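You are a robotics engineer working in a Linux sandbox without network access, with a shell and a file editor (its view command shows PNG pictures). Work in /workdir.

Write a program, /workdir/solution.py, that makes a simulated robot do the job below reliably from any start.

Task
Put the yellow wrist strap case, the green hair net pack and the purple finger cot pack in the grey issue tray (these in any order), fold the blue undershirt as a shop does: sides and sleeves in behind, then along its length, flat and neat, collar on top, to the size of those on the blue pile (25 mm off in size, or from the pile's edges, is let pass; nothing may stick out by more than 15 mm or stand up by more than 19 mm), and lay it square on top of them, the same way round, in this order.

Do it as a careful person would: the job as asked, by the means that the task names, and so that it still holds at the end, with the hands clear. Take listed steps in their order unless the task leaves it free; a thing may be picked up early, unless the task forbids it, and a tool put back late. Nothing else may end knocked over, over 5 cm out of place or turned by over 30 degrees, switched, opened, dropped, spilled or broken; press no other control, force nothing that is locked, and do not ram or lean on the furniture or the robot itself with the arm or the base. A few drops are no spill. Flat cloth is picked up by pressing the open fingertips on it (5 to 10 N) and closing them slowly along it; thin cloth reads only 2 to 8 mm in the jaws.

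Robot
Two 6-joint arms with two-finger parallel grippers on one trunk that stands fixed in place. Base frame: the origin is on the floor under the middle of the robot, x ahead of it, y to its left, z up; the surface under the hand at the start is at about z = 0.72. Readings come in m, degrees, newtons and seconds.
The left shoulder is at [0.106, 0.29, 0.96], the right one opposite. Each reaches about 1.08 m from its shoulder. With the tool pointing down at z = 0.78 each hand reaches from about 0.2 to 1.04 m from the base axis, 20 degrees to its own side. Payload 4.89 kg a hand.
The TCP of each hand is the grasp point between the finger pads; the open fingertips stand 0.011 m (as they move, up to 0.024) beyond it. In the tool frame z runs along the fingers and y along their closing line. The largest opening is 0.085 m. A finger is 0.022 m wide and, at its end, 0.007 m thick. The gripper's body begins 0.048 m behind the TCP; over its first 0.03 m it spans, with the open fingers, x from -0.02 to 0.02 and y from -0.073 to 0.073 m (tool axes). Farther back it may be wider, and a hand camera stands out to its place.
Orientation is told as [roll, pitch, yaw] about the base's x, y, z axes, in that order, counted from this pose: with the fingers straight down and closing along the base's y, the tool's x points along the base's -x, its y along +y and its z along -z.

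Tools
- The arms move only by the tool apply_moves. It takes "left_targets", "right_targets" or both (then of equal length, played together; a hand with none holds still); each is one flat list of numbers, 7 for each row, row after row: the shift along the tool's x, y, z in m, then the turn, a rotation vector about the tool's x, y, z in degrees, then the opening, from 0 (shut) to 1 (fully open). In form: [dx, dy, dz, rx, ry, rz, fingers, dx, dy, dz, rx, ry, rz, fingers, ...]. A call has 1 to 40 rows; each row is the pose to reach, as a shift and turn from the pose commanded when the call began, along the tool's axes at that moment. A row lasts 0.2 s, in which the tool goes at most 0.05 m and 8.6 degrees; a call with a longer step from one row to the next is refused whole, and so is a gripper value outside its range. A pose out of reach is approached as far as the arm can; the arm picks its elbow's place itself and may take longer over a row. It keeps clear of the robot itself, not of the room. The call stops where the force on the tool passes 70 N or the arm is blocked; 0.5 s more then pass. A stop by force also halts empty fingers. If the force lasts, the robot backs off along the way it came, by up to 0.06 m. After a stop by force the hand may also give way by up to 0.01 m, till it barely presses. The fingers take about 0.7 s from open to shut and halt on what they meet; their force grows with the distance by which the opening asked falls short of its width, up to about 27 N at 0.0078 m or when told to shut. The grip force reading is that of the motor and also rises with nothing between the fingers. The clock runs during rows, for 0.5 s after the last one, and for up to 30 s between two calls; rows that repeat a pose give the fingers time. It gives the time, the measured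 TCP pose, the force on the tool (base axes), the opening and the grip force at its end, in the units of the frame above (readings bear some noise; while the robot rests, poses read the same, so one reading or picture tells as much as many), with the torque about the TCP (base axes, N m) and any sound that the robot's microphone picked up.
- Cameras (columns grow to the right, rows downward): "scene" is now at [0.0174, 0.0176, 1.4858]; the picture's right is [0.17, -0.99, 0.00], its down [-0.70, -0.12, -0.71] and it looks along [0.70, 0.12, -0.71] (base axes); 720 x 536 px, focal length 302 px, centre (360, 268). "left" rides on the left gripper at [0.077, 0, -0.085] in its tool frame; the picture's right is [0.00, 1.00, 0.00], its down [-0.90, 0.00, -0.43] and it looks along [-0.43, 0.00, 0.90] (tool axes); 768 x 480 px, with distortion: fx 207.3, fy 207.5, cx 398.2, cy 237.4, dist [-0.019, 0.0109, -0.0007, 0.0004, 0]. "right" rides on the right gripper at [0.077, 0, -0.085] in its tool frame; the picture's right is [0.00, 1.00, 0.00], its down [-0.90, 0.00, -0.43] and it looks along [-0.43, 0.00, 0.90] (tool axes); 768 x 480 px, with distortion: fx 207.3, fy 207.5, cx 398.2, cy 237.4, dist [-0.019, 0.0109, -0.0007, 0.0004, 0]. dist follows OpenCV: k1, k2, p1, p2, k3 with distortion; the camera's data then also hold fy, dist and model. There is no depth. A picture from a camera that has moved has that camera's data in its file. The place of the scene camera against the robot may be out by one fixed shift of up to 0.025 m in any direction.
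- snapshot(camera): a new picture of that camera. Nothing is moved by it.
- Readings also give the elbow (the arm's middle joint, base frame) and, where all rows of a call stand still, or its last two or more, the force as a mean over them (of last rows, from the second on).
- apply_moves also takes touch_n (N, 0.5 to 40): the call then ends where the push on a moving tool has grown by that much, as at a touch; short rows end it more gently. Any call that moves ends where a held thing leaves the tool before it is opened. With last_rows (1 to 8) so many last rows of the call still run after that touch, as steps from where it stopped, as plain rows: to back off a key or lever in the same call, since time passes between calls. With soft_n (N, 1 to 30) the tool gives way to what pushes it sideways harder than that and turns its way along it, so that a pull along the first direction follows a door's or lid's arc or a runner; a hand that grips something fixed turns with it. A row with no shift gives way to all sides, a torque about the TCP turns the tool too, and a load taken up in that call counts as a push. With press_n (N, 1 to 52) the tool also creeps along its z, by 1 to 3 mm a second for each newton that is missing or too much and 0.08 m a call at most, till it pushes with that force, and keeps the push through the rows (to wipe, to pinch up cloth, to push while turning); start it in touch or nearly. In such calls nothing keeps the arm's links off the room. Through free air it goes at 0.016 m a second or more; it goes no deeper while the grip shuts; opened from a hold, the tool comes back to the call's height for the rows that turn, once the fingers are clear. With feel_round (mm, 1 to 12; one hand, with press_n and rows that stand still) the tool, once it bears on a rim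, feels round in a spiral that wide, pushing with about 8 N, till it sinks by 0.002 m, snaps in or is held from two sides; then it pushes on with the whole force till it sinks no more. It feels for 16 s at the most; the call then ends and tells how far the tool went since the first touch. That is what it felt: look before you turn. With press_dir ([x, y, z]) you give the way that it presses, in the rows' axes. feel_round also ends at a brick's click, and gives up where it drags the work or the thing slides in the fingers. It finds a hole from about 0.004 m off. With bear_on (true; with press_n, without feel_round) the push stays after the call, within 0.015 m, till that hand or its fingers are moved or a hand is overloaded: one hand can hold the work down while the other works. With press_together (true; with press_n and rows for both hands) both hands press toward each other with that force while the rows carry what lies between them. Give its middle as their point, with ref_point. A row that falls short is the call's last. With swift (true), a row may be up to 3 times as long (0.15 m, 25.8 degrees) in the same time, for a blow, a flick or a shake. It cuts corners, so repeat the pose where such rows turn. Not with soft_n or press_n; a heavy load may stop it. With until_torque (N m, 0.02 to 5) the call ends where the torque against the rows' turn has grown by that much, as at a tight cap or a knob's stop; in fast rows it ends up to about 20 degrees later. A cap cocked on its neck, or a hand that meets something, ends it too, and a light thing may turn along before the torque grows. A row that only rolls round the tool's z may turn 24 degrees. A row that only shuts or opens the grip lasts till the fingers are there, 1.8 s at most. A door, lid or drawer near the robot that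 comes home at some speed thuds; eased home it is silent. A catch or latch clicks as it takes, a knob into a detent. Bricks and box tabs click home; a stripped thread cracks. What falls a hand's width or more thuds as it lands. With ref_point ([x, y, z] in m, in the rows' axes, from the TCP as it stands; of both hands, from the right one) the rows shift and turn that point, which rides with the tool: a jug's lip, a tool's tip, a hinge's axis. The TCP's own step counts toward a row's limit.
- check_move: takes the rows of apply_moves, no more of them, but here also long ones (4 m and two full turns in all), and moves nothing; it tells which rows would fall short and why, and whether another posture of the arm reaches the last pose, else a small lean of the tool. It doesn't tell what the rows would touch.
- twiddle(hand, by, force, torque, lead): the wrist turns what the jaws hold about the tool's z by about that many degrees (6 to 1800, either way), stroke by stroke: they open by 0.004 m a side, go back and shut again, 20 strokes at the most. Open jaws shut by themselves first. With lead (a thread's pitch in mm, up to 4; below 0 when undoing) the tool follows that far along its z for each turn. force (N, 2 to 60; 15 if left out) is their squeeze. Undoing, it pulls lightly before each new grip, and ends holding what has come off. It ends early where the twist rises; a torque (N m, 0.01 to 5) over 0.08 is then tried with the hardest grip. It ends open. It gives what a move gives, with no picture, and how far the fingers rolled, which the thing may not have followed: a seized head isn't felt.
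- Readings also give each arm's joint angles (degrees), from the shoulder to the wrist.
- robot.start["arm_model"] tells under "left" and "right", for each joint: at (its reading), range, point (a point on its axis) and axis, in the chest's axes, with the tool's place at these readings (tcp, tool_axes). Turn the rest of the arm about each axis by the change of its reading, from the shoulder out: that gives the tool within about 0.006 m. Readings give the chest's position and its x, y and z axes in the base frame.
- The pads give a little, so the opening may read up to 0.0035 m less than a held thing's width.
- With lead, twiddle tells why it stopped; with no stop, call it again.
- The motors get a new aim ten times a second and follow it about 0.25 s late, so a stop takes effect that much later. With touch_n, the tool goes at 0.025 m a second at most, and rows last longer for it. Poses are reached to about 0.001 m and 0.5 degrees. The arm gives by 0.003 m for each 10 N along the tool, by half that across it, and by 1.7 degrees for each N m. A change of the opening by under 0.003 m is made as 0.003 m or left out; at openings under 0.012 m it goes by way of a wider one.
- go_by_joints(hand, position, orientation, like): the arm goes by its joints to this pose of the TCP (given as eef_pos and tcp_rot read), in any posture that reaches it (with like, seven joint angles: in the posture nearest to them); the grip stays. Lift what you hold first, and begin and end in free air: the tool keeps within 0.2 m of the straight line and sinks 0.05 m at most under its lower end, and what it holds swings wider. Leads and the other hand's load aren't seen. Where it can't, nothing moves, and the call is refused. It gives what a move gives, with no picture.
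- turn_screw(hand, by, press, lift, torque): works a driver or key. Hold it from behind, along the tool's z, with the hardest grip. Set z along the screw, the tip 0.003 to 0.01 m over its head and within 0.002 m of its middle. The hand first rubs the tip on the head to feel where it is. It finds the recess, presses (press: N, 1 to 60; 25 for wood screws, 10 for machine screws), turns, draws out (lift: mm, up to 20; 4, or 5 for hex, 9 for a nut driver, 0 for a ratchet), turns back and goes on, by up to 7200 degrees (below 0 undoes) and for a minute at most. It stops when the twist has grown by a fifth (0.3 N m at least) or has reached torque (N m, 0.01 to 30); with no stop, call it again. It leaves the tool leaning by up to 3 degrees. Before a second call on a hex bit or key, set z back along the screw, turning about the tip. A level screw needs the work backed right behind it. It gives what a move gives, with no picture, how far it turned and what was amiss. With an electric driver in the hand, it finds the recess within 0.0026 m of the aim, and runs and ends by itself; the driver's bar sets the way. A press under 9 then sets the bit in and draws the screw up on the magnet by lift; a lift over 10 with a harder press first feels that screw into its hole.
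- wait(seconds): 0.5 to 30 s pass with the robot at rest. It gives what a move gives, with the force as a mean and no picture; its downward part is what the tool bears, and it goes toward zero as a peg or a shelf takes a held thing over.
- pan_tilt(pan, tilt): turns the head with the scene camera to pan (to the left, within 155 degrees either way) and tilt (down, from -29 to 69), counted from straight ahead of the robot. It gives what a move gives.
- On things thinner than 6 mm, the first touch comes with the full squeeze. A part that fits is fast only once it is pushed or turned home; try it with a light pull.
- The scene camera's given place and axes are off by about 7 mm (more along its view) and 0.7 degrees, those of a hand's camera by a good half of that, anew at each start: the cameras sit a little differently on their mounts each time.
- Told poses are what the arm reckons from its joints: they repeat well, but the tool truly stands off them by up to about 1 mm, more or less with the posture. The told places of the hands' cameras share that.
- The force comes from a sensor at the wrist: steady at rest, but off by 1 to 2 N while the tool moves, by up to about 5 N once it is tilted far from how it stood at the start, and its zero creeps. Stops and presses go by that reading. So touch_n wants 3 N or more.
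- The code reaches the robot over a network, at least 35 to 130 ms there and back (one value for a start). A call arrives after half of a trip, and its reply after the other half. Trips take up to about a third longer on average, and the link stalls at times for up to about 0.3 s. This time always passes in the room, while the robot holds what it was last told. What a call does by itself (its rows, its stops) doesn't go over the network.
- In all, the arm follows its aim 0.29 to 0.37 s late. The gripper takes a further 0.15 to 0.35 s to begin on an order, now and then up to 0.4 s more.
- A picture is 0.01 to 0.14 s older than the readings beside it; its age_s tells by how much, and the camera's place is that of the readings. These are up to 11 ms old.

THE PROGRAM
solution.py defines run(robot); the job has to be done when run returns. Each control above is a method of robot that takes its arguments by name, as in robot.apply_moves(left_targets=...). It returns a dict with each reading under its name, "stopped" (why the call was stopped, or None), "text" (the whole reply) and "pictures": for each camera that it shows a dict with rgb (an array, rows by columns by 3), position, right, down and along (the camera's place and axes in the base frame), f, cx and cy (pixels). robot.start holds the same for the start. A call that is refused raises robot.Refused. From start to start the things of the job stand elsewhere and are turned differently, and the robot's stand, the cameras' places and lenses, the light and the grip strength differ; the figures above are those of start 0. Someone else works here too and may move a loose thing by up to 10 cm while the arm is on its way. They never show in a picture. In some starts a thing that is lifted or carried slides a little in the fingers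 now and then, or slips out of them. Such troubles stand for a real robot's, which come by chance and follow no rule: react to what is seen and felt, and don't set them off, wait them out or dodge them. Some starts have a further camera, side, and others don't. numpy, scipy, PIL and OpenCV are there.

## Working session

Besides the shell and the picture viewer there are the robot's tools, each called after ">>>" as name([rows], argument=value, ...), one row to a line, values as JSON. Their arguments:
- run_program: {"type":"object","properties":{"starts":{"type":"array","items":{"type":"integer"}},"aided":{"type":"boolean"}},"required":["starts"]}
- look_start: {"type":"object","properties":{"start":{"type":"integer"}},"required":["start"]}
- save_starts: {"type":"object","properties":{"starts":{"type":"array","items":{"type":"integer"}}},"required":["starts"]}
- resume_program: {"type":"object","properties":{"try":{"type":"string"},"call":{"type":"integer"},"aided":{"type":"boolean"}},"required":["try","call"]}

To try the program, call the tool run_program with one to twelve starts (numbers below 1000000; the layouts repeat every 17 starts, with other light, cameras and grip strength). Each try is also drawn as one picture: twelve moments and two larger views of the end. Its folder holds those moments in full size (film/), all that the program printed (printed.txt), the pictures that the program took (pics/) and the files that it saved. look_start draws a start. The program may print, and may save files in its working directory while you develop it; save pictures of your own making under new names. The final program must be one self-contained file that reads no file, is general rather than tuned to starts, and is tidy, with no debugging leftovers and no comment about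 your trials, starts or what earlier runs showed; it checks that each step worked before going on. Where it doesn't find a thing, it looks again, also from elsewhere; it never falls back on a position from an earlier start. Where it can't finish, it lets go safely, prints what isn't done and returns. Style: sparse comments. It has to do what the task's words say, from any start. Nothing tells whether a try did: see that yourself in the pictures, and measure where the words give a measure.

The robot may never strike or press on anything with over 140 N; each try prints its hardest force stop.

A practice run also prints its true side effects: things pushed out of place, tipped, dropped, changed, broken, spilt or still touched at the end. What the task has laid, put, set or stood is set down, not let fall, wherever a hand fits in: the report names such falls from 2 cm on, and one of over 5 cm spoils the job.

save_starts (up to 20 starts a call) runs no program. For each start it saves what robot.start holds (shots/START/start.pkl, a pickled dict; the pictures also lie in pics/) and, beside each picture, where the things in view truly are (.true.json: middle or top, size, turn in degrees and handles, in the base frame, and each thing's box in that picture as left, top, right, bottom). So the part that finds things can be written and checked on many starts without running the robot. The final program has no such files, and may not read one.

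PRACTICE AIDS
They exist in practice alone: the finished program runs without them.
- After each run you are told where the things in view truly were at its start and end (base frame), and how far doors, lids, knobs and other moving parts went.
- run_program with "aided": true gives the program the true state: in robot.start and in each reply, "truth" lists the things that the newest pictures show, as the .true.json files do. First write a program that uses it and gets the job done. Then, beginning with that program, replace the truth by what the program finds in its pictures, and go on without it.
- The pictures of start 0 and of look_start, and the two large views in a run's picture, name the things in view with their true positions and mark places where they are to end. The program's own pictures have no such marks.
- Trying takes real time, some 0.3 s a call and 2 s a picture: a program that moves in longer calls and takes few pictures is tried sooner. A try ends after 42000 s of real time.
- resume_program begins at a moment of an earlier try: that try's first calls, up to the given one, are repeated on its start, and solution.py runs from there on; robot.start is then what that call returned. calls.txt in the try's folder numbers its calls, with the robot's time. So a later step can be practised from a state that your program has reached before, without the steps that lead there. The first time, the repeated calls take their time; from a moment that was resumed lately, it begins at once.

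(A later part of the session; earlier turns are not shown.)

View /workdir/v/m0.png

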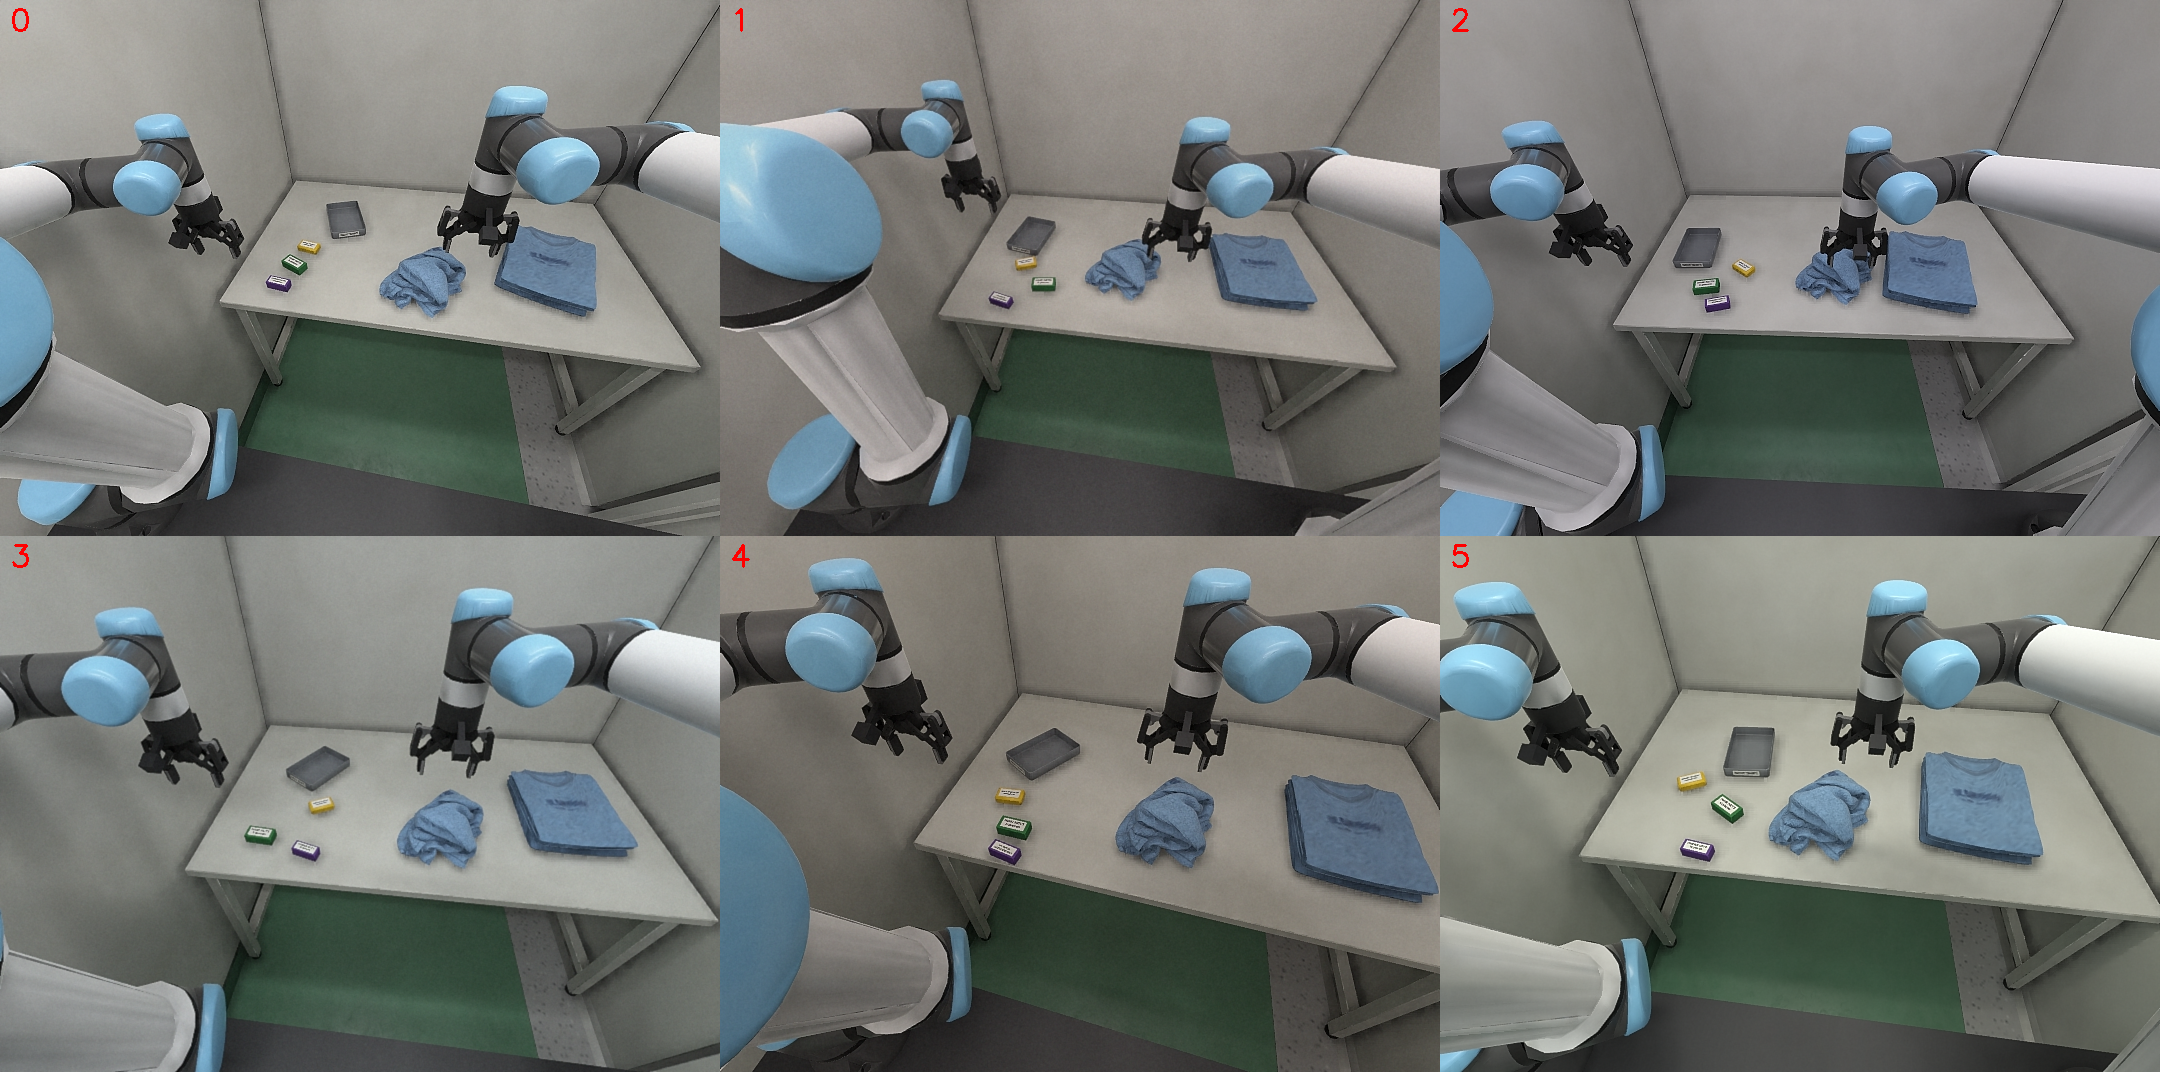

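View /workdir/v/m1.png

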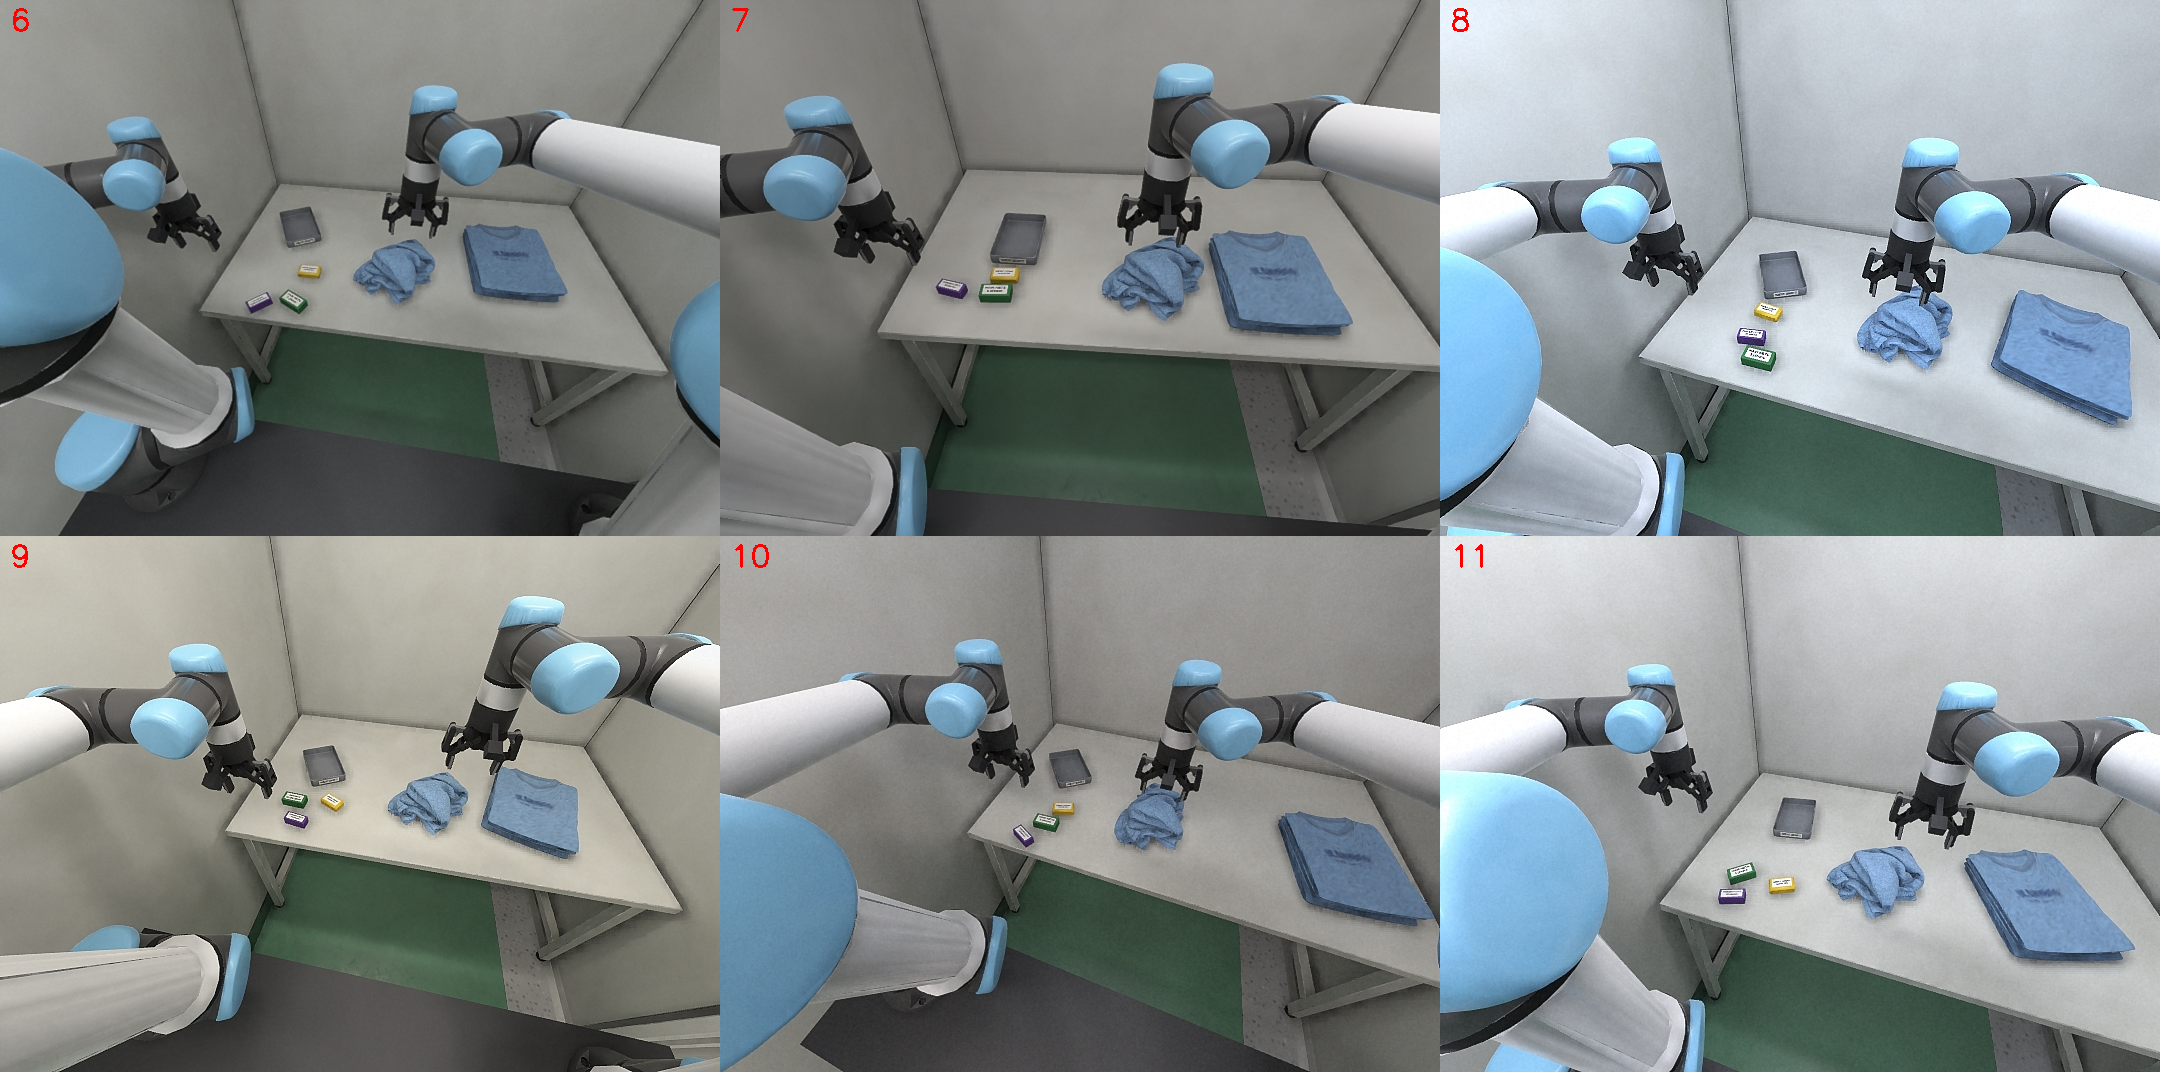

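View /workdir/v/m2.png

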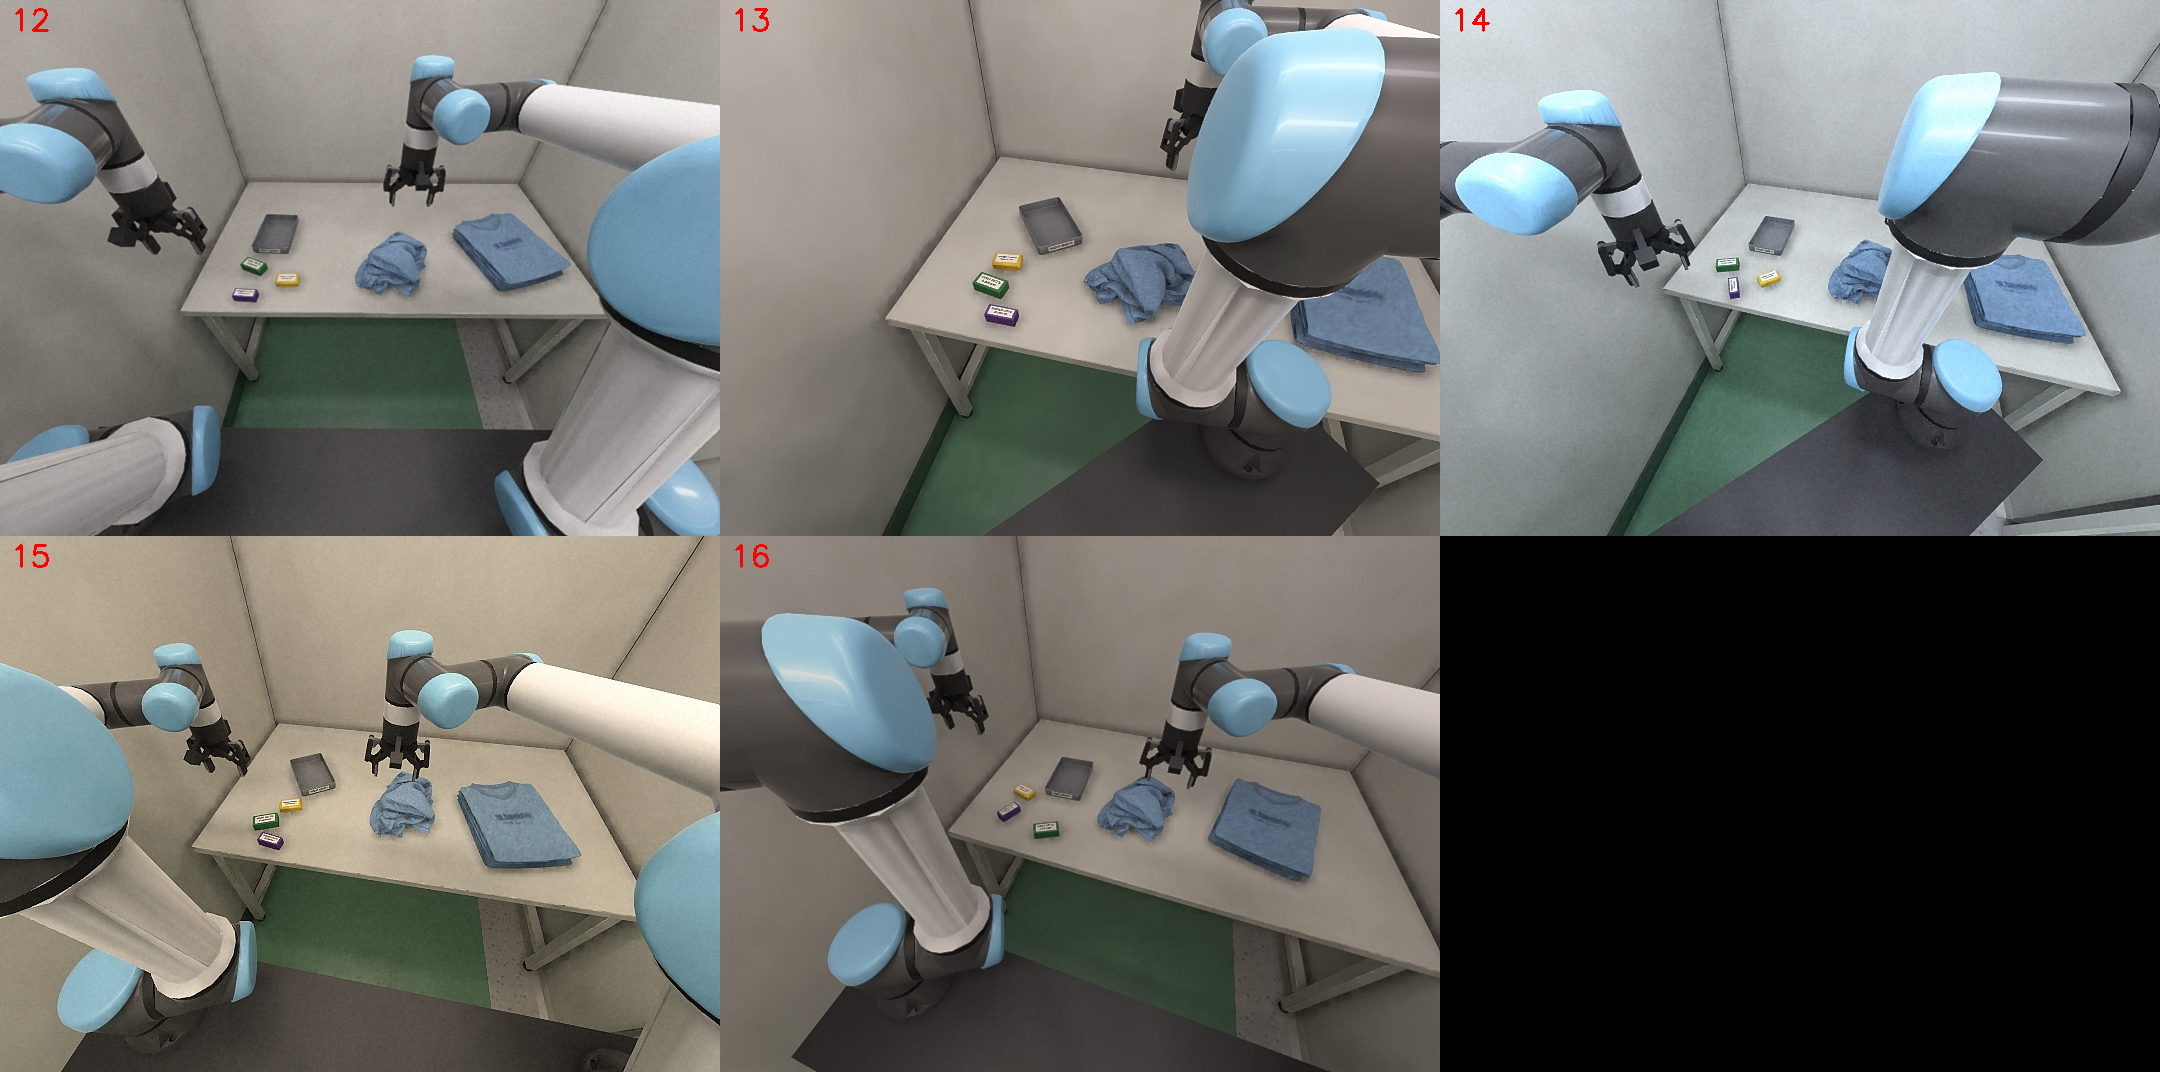

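```bash
cd /workdir && python3 -c "
import json,pickle
for i in range(17):
    d=pickle.load(open(f'shots/{i}/start.pkl','rb'))
    print(i,d['left_eef_pos'],d['right_eef_pos'],d['head pan, tilt'],d['chest position'],list(d['pictures']),[round(p['f']) for p in d['pictures'].values()])
    th={}
    for c in ['scene','left','right']:
        for t in json.load(open(f'shots/{i}/pics/000_{c}.true.json'))['things']:
            t.pop('box',0); th[t['name']]=t
    for t in th.values(): print('   ',t)
"; python3 -c "
import pkgutil
print([m.name for m in pkgutil.iter_modules() if 'site-packages' in str(m.module_finder)])"
```

```text
0 [0.4995, 0.4338, 1.0139] [0.5429, -0.1386, 1.0646] [9.7, 44.9] [0.0002, 0.0, 0.9601] ['scene', 'right', 'left'] [302, 207, 207]
    {'name': 'yellow wrist strap case', 'centre': [0.855, 0.353, 0.733], 'size': [0.08, 0.048, 0.026], 'yaw': -100.0, 'tilt': 0, 'foot_top_z': [0.72, 0.746]}
    {'name': 'tray', 'top': [1.048, 0.251, 0.724], 'size': [0.134, 0.204], 'yaw': -70.0}
    {'name': 'green hair net pack', 'centre': [0.752, 0.376, 0.735], 'size': [0.084, 0.044, 0.03], 'yaw': -115.0, 'tilt': 0, 'foot_top_z': [0.72, 0.75]}
    {'name': 'purple finger cot pack', 'centre': [0.655, 0.399, 0.735], 'size': [0.076, 0.034, 0.03], 'yaw': -97.0, 'tilt': 0, 'foot_top_z': [0.72, 0.75]}
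    {'name': 'blue undershirt', 'centre': [0.743, -0.088, 0.759], 'corners': [[0.767, -0.213, 0.766], [0.885, -0.113, 0.723], [0.666, 0.057, 0.733], [0.603, -0.113, 0.725]], 'top_z': 0.832, 'own_corners': [[0.633, -0.015, 0.722], [0.703, -0.058, 0.722], [0.714, -0.151, 0.721], [0.696, 0.049, 0.721]], 'lies_open': 0.14, 'neck': [0.858, -0.127, 0.722]}
1 [0.641, 0.3921, 1.0659] [0.5454, -0.1291, 1.0385] [8.5, 44.2] [0.0002, -0.0001, 0.9601] ['scene', 'right', 'left'] [285, 207, 207]
    {'name': 'yellow wrist strap case', 'centre': [0.779, 0.34, 0.733], 'size': [0.08, 0.048, 0.026], 'yaw': -68.0, 'tilt': 0, 'foot_top_z': [0.72, 0.746]}
    {'name': 'tray', 'top': [0.953, 0.36, 0.724], 'size': [0.134, 0.204], 'yaw': -101.0}
    {'name': 'green hair net pack', 'centre': [0.679, 0.245, 0.735], 'size': [0.084, 0.044, 0.03], 'yaw': -82.0, 'tilt': 0, 'foot_top_z': [0.72, 0.75]}
    {'name': 'purple finger cot pack', 'centre': [0.588, 0.374, 0.735], 'size': [0.076, 0.034, 0.03], 'yaw': 77.0, 'tilt': 0, 'foot_top_z': [0.72, 0.75]}
    {'name': 'blue undershirt', 'centre': [0.792, -0.047, 0.759], 'corners': [[0.815, -0.172, 0.767], [0.934, -0.073, 0.723], [0.716, 0.098, 0.733], [0.652, -0.071, 0.725]], 'top_z': 0.832, 'own_corners': [[0.682, 0.027, 0.722], [0.752, -0.017, 0.722], [0.762, -0.11, 0.721], [0.746, 0.091, 0.721]], 'lies_open': 0.14, 'neck': [0.907, -0.086, 0.722]}
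2 [0.5272, 0.4875, 1.024] [0.5543, -0.0826, 1.0109] [2.3, 43.6] [-0.0001, 0.0, 0.9598] ['scene', 'right', 'left'] [303, 207, 207]
    {'name': 'yellow wrist strap case', 'centre': [0.82, 0.256, 0.733], 'size': [0.08, 0.048, 0.026], 'yaw': -126.0, 'tilt': 0, 'foot_top_z': [0.72, 0.746]}
    {'name': 'tray', 'top': [0.928, 0.451, 0.724], 'size': [0.134, 0.204], 'yaw': -88.0}
    {'name': 'green hair net pack', 'centre': [0.721, 0.366, 0.735], 'size': [0.084, 0.044, 0.03], 'yaw': -79.0, 'tilt': 0, 'foot_top_z': [0.72, 0.75]}
    {'name': 'purple finger cot pack', 'centre': [0.646, 0.31, 0.735], 'size': [0.076, 0.034, 0.03], 'yaw': -74.0, 'tilt': 0, 'foot_top_z': [0.72, 0.75]}
    {'name': 'blue undershirt', 'centre': [0.804, -0.088, 0.759], 'corners': [[0.823, -0.214, 0.766], [0.945, -0.118, 0.723], [0.745, 0.062, 0.73], [0.663, -0.108, 0.725]], 'top_z': 0.832, 'own_corners': [[0.696, -0.01, 0.722], [0.765, -0.056, 0.722], [0.772, -0.15, 0.721], [0.761, 0.051, 0.721]], 'lies_open': 0.14, 'neck': [0.917, -0.131, 0.722]}
3 [0.4979, 0.4053, 1.0741] [0.5536, -0.0875, 1.0975] [5.9, 44.2] [-0.0, -0.0001, 0.9599] ['scene', 'right', 'left'] [328, 207, 207]
    {'name': 'yellow wrist strap case', 'centre': [0.798, 0.237, 0.733], 'size': [0.08, 0.048, 0.026], 'yaw': -63.0, 'tilt': 0, 'foot_top_z': [0.72, 0.746]}
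    {'name': 'tray', 'top': [0.996, 0.285, 0.724], 'size': [0.134, 0.204], 'yaw': -124.0}
    {'name': 'green hair net pack', 'centre': [0.646, 0.394, 0.735], 'size': [0.084, 0.044, 0.03], 'yaw': -94.0, 'tilt': 0, 'foot_top_z': [0.72, 0.75]}
    {'name': 'purple finger cot pack', 'centre': [0.603, 0.244, 0.735], 'size': [0.076, 0.034, 0.03], 'yaw': -105.0, 'tilt': 0, 'foot_top_z': [0.72, 0.75]}
    {'name': 'blue undershirt', 'centre': [0.73, -0.16, 0.759], 'corners': [[0.778, -0.278, 0.766], [0.874, -0.158, 0.723], [0.639, -0.028, 0.73], [0.597, -0.211, 0.725]], 'top_z': 0.832, 'own_corners': [[0.608, -0.109, 0.722], [0.685, -0.138, 0.722], [0.713, -0.227, 0.721], [0.658, -0.034, 0.721]], 'lies_open': 0.14, 'neck': [0.85, -0.176, 0.722]}
4 [0.4492, 0.4653, 1.0673] [0.5606, 0.0041, 1.0565] [15.0, 47.3] [0.0, 0.0001, 0.96] ['scene', 'right', 'left'] [356, 207, 207]
    {'name': 'yellow wrist strap case', 'centre': [0.678, 0.432, 0.733], 'size': [0.08, 0.048, 0.026], 'yaw': -84.0, 'tilt': 0, 'foot_top_z': [0.72, 0.746]}
    {'name': 'tray', 'top': [0.888, 0.401, 0.724], 'size': [0.134, 0.204], 'yaw': -123.0}
    {'name': 'green hair net pack', 'centre': [0.568, 0.374, 0.735], 'size': [0.084, 0.044, 0.03], 'yaw': -91.0, 'tilt': 0, 'foot_top_z': [0.72, 0.75]}
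    {'name': 'purple finger cot pack', 'centre': [0.488, 0.367, 0.735], 'size': [0.076, 0.034, 0.03], 'yaw': 80.0, 'tilt': 0, 'foot_top_z': [0.72, 0.75]}
    {'name': 'blue undershirt', 'centre': [0.69, -0.026, 0.759], 'corners': [[0.756, -0.136, 0.766], [0.832, -0.001, 0.723], [0.568, 0.083, 0.732], [0.567, -0.098, 0.725]], 'top_z': 0.832, 'own_corners': [[0.561, 0.005, 0.722], [0.642, -0.012, 0.722], [0.684, -0.096, 0.721], [0.598, 0.086, 0.721]], 'lies_open': 0.14, 'neck': [0.811, -0.023, 0.722]}
5 [0.4622, 0.4514, 1.0381] [0.557, -0.0622, 1.0321] [7.1, 48.0] [-0.0001, 0.0001, 0.9599] ['scene', 'right', 'left'] [364, 207, 207]
    {'name': 'yellow wrist strap case', 'centre': [0.743, 0.415, 0.733], 'size': [0.08, 0.048, 0.026], 'yaw': -63.0, 'tilt': 0, 'foot_top_z': [0.72, 0.746]}
    {'name': 'tray', 'top': [0.896, 0.268, 0.724], 'size': [0.134, 0.204], 'yaw': -85.0}
    {'name': 'green hair net pack', 'centre': [0.649, 0.282, 0.735], 'size': [0.084, 0.044, 0.03], 'yaw': -124.0, 'tilt': 0, 'foot_top_z': [0.72, 0.75]}
    {'name': 'purple finger cot pack', 'centre': [0.504, 0.321, 0.735], 'size': [0.076, 0.034, 0.03], 'yaw': -98.0, 'tilt': 0, 'foot_top_z': [0.72, 0.75]}
    {'name': 'blue undershirt', 'centre': [0.655, 0.014, 0.759], 'corners': [[0.697, -0.106, 0.766], [0.799, 0.01, 0.723], [0.558, 0.147, 0.732], [0.519, -0.031, 0.725]], 'top_z': 0.832, 'own_corners': [[0.535, 0.071, 0.722], [0.611, 0.038, 0.722], [0.635, -0.052, 0.721], [0.588, 0.143, 0.721]], 'lies_open': 0.14, 'neck': [0.774, -0.007, 0.722]}
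6 [0.4877, 0.5121, 1.0015] [0.5602, -0.0238, 1.0509] [8.9, 46.6] [-0.0, -0.0001, 0.96] ['scene', 'right', 'left'] [282, 207, 207]
    {'name': 'yellow wrist strap case', 'centre': [0.672, 0.305, 0.733], 'size': [0.08, 0.048, 0.026], 'yaw': -88.0, 'tilt': 0, 'foot_top_z': [0.72, 0.746]}
    {'name': 'tray', 'top': [0.913, 0.414, 0.724], 'size': [0.134, 0.204], 'yaw': -63.0}
    {'name': 'green hair net pack', 'centre': [0.532, 0.321, 0.735], 'size': [0.084, 0.044, 0.03], 'yaw': -115.0, 'tilt': 0, 'foot_top_z': [0.72, 0.75]}
    {'name': 'purple finger cot pack', 'centre': [0.511, 0.431, 0.735], 'size': [0.076, 0.034, 0.03], 'yaw': 132.0, 'tilt': 0, 'foot_top_z': [0.72, 0.75]}
    {'name': 'blue undershirt', 'centre': [0.717, -0.009, 0.759], 'corners': [[0.728, -0.136, 0.767], [0.856, -0.049, 0.723], [0.656, 0.143, 0.733], [0.575, -0.019, 0.725]], 'top_z': 0.832, 'own_corners': [[0.615, 0.075, 0.722], [0.68, 0.025, 0.722], [0.681, -0.069, 0.721], [0.684, 0.132, 0.721]], 'lies_open': 0.14, 'neck': [0.827, -0.06, 0.722]}
7 [0.5068, 0.4235, 0.9968] [0.5538, -0.0886, 1.0327] [4.4, 45.8] [0.0001, 0.0001, 0.96] ['scene', 'right', 'left'] [362, 207, 207]
    {'name': 'yellow wrist strap case', 'centre': [0.718, 0.284, 0.733], 'size': [0.08, 0.048, 0.026], 'yaw': -87.0, 'tilt': 0, 'foot_top_z': [0.72, 0.746]}
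    {'name': 'tray', 'top': [0.879, 0.271, 0.724], 'size': [0.134, 0.204], 'yaw': -91.0}
    {'name': 'green hair net pack', 'centre': [0.648, 0.294, 0.735], 'size': [0.084, 0.044, 0.03], 'yaw': -87.0, 'tilt': 0, 'foot_top_z': [0.72, 0.75]}
    {'name': 'purple finger cot pack', 'centre': [0.656, 0.42, 0.735], 'size': [0.076, 0.034, 0.03], 'yaw': -103.0, 'tilt': 0, 'foot_top_z': [0.72, 0.75]}
    {'name': 'blue undershirt', 'centre': [0.732, -0.147, 0.759], 'corners': [[0.747, -0.274, 0.767], [0.872, -0.184, 0.723], [0.68, 0.004, 0.73], [0.591, -0.161, 0.725]], 'top_z': 0.832, 'own_corners': [[0.628, -0.066, 0.722], [0.695, -0.114, 0.722], [0.698, -0.208, 0.721], [0.696, -0.007, 0.721]], 'lies_open': 0.14, 'neck': [0.844, -0.195, 0.722]}
8 [0.4708, 0.4435, 1.0181] [0.5603, -0.0124, 1.0345] [17.3, 39.0] [0.0, -0.0001, 0.96] ['scene', 'right', 'left'] [352, 207, 207]
    {'name': 'yellow wrist strap case', 'centre': [0.714, 0.339, 0.733], 'size': [0.08, 0.048, 0.026], 'yaw': -96.0, 'tilt': 0, 'foot_top_z': [0.72, 0.746]}
    {'name': 'tray', 'top': [0.895, 0.359, 0.724], 'size': [0.134, 0.204], 'yaw': -63.0}
    {'name': 'green hair net pack', 'centre': [0.543, 0.3, 0.735], 'size': [0.084, 0.044, 0.03], 'yaw': -89.0, 'tilt': 0, 'foot_top_z': [0.72, 0.75]}
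    {'name': 'purple finger cot pack', 'centre': [0.606, 0.347, 0.735], 'size': [0.076, 0.034, 0.03], 'yaw': -81.0, 'tilt': 0, 'foot_top_z': [0.72, 0.75]}
    {'name': 'blue undershirt', 'centre': [0.774, -0.074, 0.759], 'corners': [[0.83, -0.189, 0.766], [0.918, -0.062, 0.723], [0.662, 0.046, 0.733], [0.645, -0.135, 0.725]], 'top_z': 0.832, 'own_corners': [[0.648, -0.032, 0.722], [0.727, -0.055, 0.722], [0.762, -0.143, 0.721], [0.693, 0.046, 0.721]], 'lies_open': 0.14, 'neck': [0.895, -0.082, 0.722]}
9 [0.433, 0.3556, 1.0293] [0.5442, -0.133, 1.0949] [11.1, 46.9] [0.0001, -0.0001, 0.9599] ['scene', 'right', 'left'] [276, 207, 207]
    {'name': 'yellow wrist strap case', 'centre': [0.703, 0.246, 0.733], 'size': [0.08, 0.048, 0.026], 'yaw': -116.0, 'tilt': 0, 'foot_top_z': [0.72, 0.746]}
    {'name': 'tray', 'top': [0.9, 0.335, 0.724], 'size': [0.134, 0.204], 'yaw': -62.0}
    {'name': 'green hair net pack', 'centre': [0.685, 0.383, 0.735], 'size': [0.084, 0.044, 0.03], 'yaw': 86.0, 'tilt': 0, 'foot_top_z': [0.72, 0.75]}
    {'name': 'purple finger cot pack', 'centre': [0.594, 0.346, 0.735], 'size': [0.076, 0.034, 0.03], 'yaw': -98.0, 'tilt': 0, 'foot_top_z': [0.72, 0.75]}
    {'name': 'blue undershirt', 'centre': [0.772, -0.112, 0.759], 'corners': [[0.786, -0.238, 0.767], [0.911, -0.147, 0.723], [0.718, 0.04, 0.73], [0.63, -0.126, 0.725]], 'top_z': 0.832, 'own_corners': [[0.667, -0.03, 0.722], [0.734, -0.079, 0.722], [0.738, -0.172, 0.721], [0.734, 0.029, 0.721]], 'lies_open': 0.14, 'neck': [0.883, -0.159, 0.722]}
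10 [0.4522, 0.3908, 1.0422] [0.5603, 0.022, 1.0173] [19.8, 45.8] [-0.0001, -0.0001, 0.96] ['scene', 'right', 'left'] [280, 207, 207]
    {'name': 'yellow wrist strap case', 'centre': [0.671, 0.344, 0.733], 'size': [0.08, 0.048, 0.026], 'yaw': -71.0, 'tilt': 0, 'foot_top_z': [0.72, 0.746]}
    {'name': 'tray', 'top': [0.902, 0.41, 0.724], 'size': [0.134, 0.204], 'yaw': -55.0}
    {'name': 'green hair net pack', 'centre': [0.585, 0.375, 0.735], 'size': [0.084, 0.044, 0.03], 'yaw': -88.0, 'tilt': 0, 'foot_top_z': [0.72, 0.75]}
    {'name': 'purple finger cot pack', 'centre': [0.505, 0.423, 0.735], 'size': [0.076, 0.034, 0.03], 'yaw': -119.0, 'tilt': 0, 'foot_top_z': [0.72, 0.75]}
    {'name': 'blue undershirt', 'centre': [0.734, 0.025, 0.759], 'corners': [[0.629, -0.07, 0.725], [0.822, -0.068, 0.766], [0.868, 0.08, 0.723], [0.592, 0.107, 0.732]], 'top_z': 0.832, 'own_corners': [[0.602, 0.029, 0.722], [0.684, 0.029, 0.722], [0.743, -0.043, 0.721], [0.621, 0.116, 0.721]], 'lies_open': 0.14, 'neck': [0.852, 0.054, 0.722]}
11 [0.5172, 0.4816, 1.0798] [0.5585, -0.0464, 1.081] [17.1, 37.2] [0.0, 0.0001, 0.96] ['scene', 'right', 'left'] [316, 207, 207]
    {'name': 'yellow wrist strap case', 'centre': [0.625, 0.293, 0.733], 'size': [0.08, 0.048, 0.026], 'yaw': -65.0, 'tilt': 0, 'foot_top_z': [0.72, 0.746]}
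    {'name': 'tray', 'top': [0.951, 0.354, 0.724], 'size': [0.134, 0.204], 'yaw': -81.0}
    {'name': 'green hair net pack', 'centre': [0.63, 0.433, 0.735], 'size': [0.084, 0.044, 0.03], 'yaw': -50.0, 'tilt': 0, 'foot_top_z': [0.72, 0.75]}
    {'name': 'purple finger cot pack', 'centre': [0.541, 0.42, 0.735], 'size': [0.076, 0.034, 0.03], 'yaw': -71.0, 'tilt': 0, 'foot_top_z': [0.72, 0.75]}
    {'name': 'blue undershirt', 'centre': [0.734, 0.01, 0.759], 'corners': [[0.732, -0.117, 0.766], [0.868, -0.043, 0.723], [0.689, 0.168, 0.733], [0.592, 0.015, 0.725]], 'top_z': 0.832, 'own_corners': [[0.641, 0.105, 0.722], [0.701, 0.048, 0.722], [0.693, -0.045, 0.721], [0.716, 0.155, 0.721]], 'lies_open': 0.14, 'neck': [0.839, -0.051, 0.722]}
12 [0.4244, 0.3665, 1.0826] [0.6242, -0.1377, 1.065] [0.3, 47.1] [-0.0001, 0.0001, 0.96] ['scene', 'right', 'left'] [274, 207, 207]
    {'name': 'yellow wrist strap case', 'centre': [0.635, 0.245, 0.733], 'size': [0.08, 0.048, 0.026], 'yaw': -89.0, 'tilt': 0, 'foot_top_z': [0.72, 0.746]}
    {'name': 'tray', 'top': [0.882, 0.333, 0.724], 'size': [0.134, 0.204], 'yaw': -93.0}
    {'name': 'green hair net pack', 'centre': [0.697, 0.378, 0.735], 'size': [0.084, 0.044, 0.03], 'yaw': -113.0, 'tilt': 0, 'foot_top_z': [0.72, 0.75]}
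    {'name': 'purple finger cot pack', 'centre': [0.566, 0.371, 0.735], 'size': [0.076, 0.034, 0.03], 'yaw': -94.0, 'tilt': 0, 'foot_top_z': [0.72, 0.75]}
    {'name': 'blue undershirt', 'centre': [0.706, -0.133, 0.759], 'corners': [[0.749, -0.253, 0.766], [0.85, -0.136, 0.723], [0.608, -0.001, 0.733], [0.571, -0.179, 0.725]], 'top_z': 0.832, 'own_corners': [[0.585, -0.077, 0.722], [0.661, -0.109, 0.722], [0.686, -0.199, 0.721], [0.638, -0.004, 0.721]], 'lies_open': 0.14, 'neck': [0.825, -0.153, 0.722]}
13 [0.3165, 0.4021, 1.0104] [0.4711, -0.5952, 1.0914] [-32.0, 47.0] [-0.0001, -0.0001, 0.96] ['scene', 'right', 'left'] [373, 207, 207]
    {'name': 'yellow wrist strap case', 'centre': [0.739, -0.262, 0.733], 'size': [0.08, 0.048, 0.026], 'yaw': -128.0, 'tilt': 0, 'foot_top_z': [0.72, 0.746]}
    {'name': 'tray', 'top': [0.813, -0.438, 0.724], 'size': [0.134, 0.204], 'yaw': -100.0}
    {'name': 'green hair net pack', 'centre': [0.679, -0.187, 0.735], 'size': [0.084, 0.044, 0.03], 'yaw': -146.0, 'tilt': 0, 'foot_top_z': [0.72, 0.75]}
    {'name': 'purple finger cot pack', 'centre': [0.574, -0.171, 0.735], 'size': [0.076, 0.034, 0.03], 'yaw': -135.0, 'tilt': 0, 'foot_top_z': [0.72, 0.75]}
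    {'name': 'blue undershirt', 'centre': [0.475, -0.542, 0.759], 'corners': [[0.376, -0.623, 0.766], [0.521, -0.679, 0.723], [0.573, -0.415, 0.73], [0.385, -0.431, 0.725]], 'top_z': 0.832, 'own_corners': [[0.486, -0.41, 0.722], [0.482, -0.492, 0.722], [0.405, -0.546, 0.721], [0.572, -0.434, 0.721]], 'lies_open': 0.14, 'neck': [0.496, -0.661, 0.722]}
14 [0.4737, -0.0112, 1.0993] [0.4598, -0.6464, 1.0144] [-30.0, 44.4] [-0.0001, 0.0, 0.9602] ['scene', 'right', 'left'] [284, 207, 207]
    {'name': 'yellow wrist strap case', 'centre': [0.68, -0.305, 0.733], 'size': [0.08, 0.048, 0.026], 'yaw': -93.0, 'tilt': 0, 'foot_top_z': [0.72, 0.746]}
    {'name': 'tray', 'top': [0.899, -0.427, 0.724], 'size': [0.134, 0.204], 'yaw': -134.0}
    {'name': 'green hair net pack', 'centre': [0.821, -0.199, 0.735], 'size': [0.084, 0.044, 0.03], 'yaw': -113.0, 'tilt': 0, 'foot_top_z': [0.72, 0.75]}
    {'name': 'purple finger cot pack', 'centre': [0.699, -0.178, 0.735], 'size': [0.076, 0.034, 0.03], 'yaw': -17.0, 'tilt': 0, 'foot_top_z': [0.72, 0.75]}
    {'name': 'blue undershirt', 'centre': [0.524, -0.62, 0.759], 'corners': [[0.514, -0.748, 0.766], [0.654, -0.682, 0.723], [0.488, -0.46, 0.733], [0.382, -0.607, 0.725]], 'top_z': 0.832, 'own_corners': [[0.436, -0.52, 0.722], [0.493, -0.581, 0.722], [0.479, -0.673, 0.721], [0.514, -0.475, 0.721]], 'lies_open': 0.14, 'neck': [0.624, -0.688, 0.722]}
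15 [0.5412, 0.4779, 1.0119] [0.5594, 0.033, 1.0492] [9.4, 46.4] [0.0001, 0.0, 0.9602] ['scene', 'right', 'left'] [280, 207, 207]
    {'name': 'yellow wrist strap case', 'centre': [0.69, 0.404, 0.733], 'size': [0.08, 0.048, 0.026], 'yaw': -72.0, 'tilt': 0, 'foot_top_z': [0.72, 0.746]}
    {'name': 'tray', 'top': [0.873, 0.376, 0.724], 'size': [0.134, 0.204], 'yaw': -58.0}
    {'name': 'green hair net pack', 'centre': [0.598, 0.462, 0.735], 'size': [0.084, 0.044, 0.03], 'yaw': -67.0, 'tilt': 0, 'foot_top_z': [0.72, 0.75]}
    {'name': 'purple finger cot pack', 'centre': [0.52, 0.413, 0.735], 'size': [0.076, 0.034, 0.03], 'yaw': -98.0, 'tilt': 0, 'foot_top_z': [0.72, 0.75]}
    {'name': 'blue undershirt', 'centre': [0.755, -0.012, 0.759], 'corners': [[0.65, -0.107, 0.725], [0.843, -0.105, 0.766], [0.889, 0.043, 0.723], [0.613, 0.07, 0.733]], 'top_z': 0.832, 'own_corners': [[0.623, -0.008, 0.722], [0.705, -0.008, 0.722], [0.764, -0.081, 0.721], [0.642, 0.079, 0.721]], 'lies_open': 0.14, 'neck': [0.873, 0.017, 0.722]}
    {'name': 'grey issue tray', 'centre': [0.873, 0.376, 0.737], 'size': [0.14, 0.21, 0.035], 'yaw': -58.0, 'tilt': 0, 'foot_top_z': [0.72, 0.755]}
16 [0.5631, 0.5512, 1.0826] [0.56, 0.0089, 1.0474] [17.8, 45.6] [0.0, -0.0001, 0.9599] ['scene', 'right', 'left'] [293, 207, 207]
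    {'name': 'yellow wrist strap case', 'centre': [0.709, 0.5, 0.733], 'size': [0.08, 0.048, 0.026], 'yaw': -106.0, 'tilt': 0, 'foot_top_z': [0.72, 0.746]}
    {'name': 'tray', 'top': [0.838, 0.361, 0.724], 'size': [0.134, 0.204], 'yaw': -88.0}
    {'name': 'green hair net pack', 'centre': [0.561, 0.348, 0.735], 'size': [0.084, 0.044, 0.03], 'yaw': -64.0, 'tilt': 0, 'foot_top_z': [0.72, 0.75]}
    {'name': 'purple finger cot pack', 'centre': [0.597, 0.506, 0.735], 'size': [0.076, 0.034, 0.03], 'yaw': -28.0, 'tilt': 0, 'foot_top_z': [0.72, 0.75]}
    {'name': 'blue undershirt', 'centre': [0.753, 0.071, 0.759], 'corners': [[0.814, -0.041, 0.766], [0.895, 0.09, 0.723], [0.635, 0.185, 0.733], [0.626, 0.004, 0.725]], 'top_z': 0.832, 'own_corners': [[0.625, 0.107, 0.722], [0.705, 0.087, 0.722], [0.744, 0.002, 0.721], [0.666, 0.187, 0.721]], 'lies_open': 0.14, 'neck': [0.874, 0.069, 0.722]}
['OpenGL', 'PIL', 'absl', 'etils', 'fsspec', 'glfw', 'importlib_resources', 'mujoco', 'numpy', 'scipy', 'typing_extensions', 'zipp']
```

```bash
cd /workdir && python3 -c "import mujoco; print(mujoco.__version__)"; lscpu | egrep "Model name|Flags|MHz" | cut -c1-600; mkdir -p dev && cat > dev/cam.py <<'E'
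import numpy as np, cv2, json, pickle
def project(p, X):
    X=np.asarray(X,float)-np.asarray(p['position'])
    z=X@np.asarray(p['along']); zz=np.where(z>1e-3,z,np.nan)
    x=X@np.asarray(p['right'])/zz; y=X@np.asarray(p['down'])/zz
    if p.get('dist') is not None:
        k1,k2,p1,p2,k3=p['dist']; r=x*x+y*y; s=1+k1*r+k2*r*r+k3*r**3
        x,y=x*s+2*p1*x*y+p2*(r+2*x*x), y*s+p1*(r+2*y*y)+2*p2*x*y
    return np.stack([p['f']*x+p['cx'],p.get('fy',p['f'])*y+p['cy']],-1)
def top(p,z=0.72,x0=0.2,x1=1.4,y0=-1.2,y1=0.8,res=0.002):
    xs=np.arange(x1,x0,-res); ys=np.arange(y1,y0,-res)
    X,Y=np.meshgrid(xs,ys,indexing='ij')
    uv=np.nan_to_num(project(p,np.stack([X,Y,X*0+z],-1)),nan=-9).astype(np.float32)
    return cv2.remap(p['rgb'],uv[...,0],uv[...,1],cv2.INTER_CUBIC)
def load(path):
    p=json.load(open(path.replace('.png','.json'))); p['rgb']=cv2.imread(path)[...,::-1].copy(); return p
E
cd dev && python3 -c "
from cam import *
out=[]
for i in range(17):
    p=load(f'../shots/{i}/pics/000_right.png' if i in (13,14) else f'../shots/{i}/pics/000_scene.png')
    t=top(p,x0=-0.2,x1=1.45,y0=-1.6,y1=0.9,res=0.005)[...,::-1].copy()
    for by in (0.42,-0.42):
        c=(int((0.9-by)/0.005),int((1.45-0.06)/0.005))
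        cv2.circle(t,c,4,(0,0,255),-1); cv2.circle(t,c,int(0.92/0.005),(0,0,255),1)
    cv2.putText(t,str(i),(10,30),0,1,(0,0,255),2)
    out.append(t)
out+= [out[0]*0]*3
cv2.imwrite('../v/top.png',np.vstack([np.hstack(out[k*4:k*4+4]) for k in range(5)]))
"
```

```text
3.10.0bash: lscpu: command not found
```

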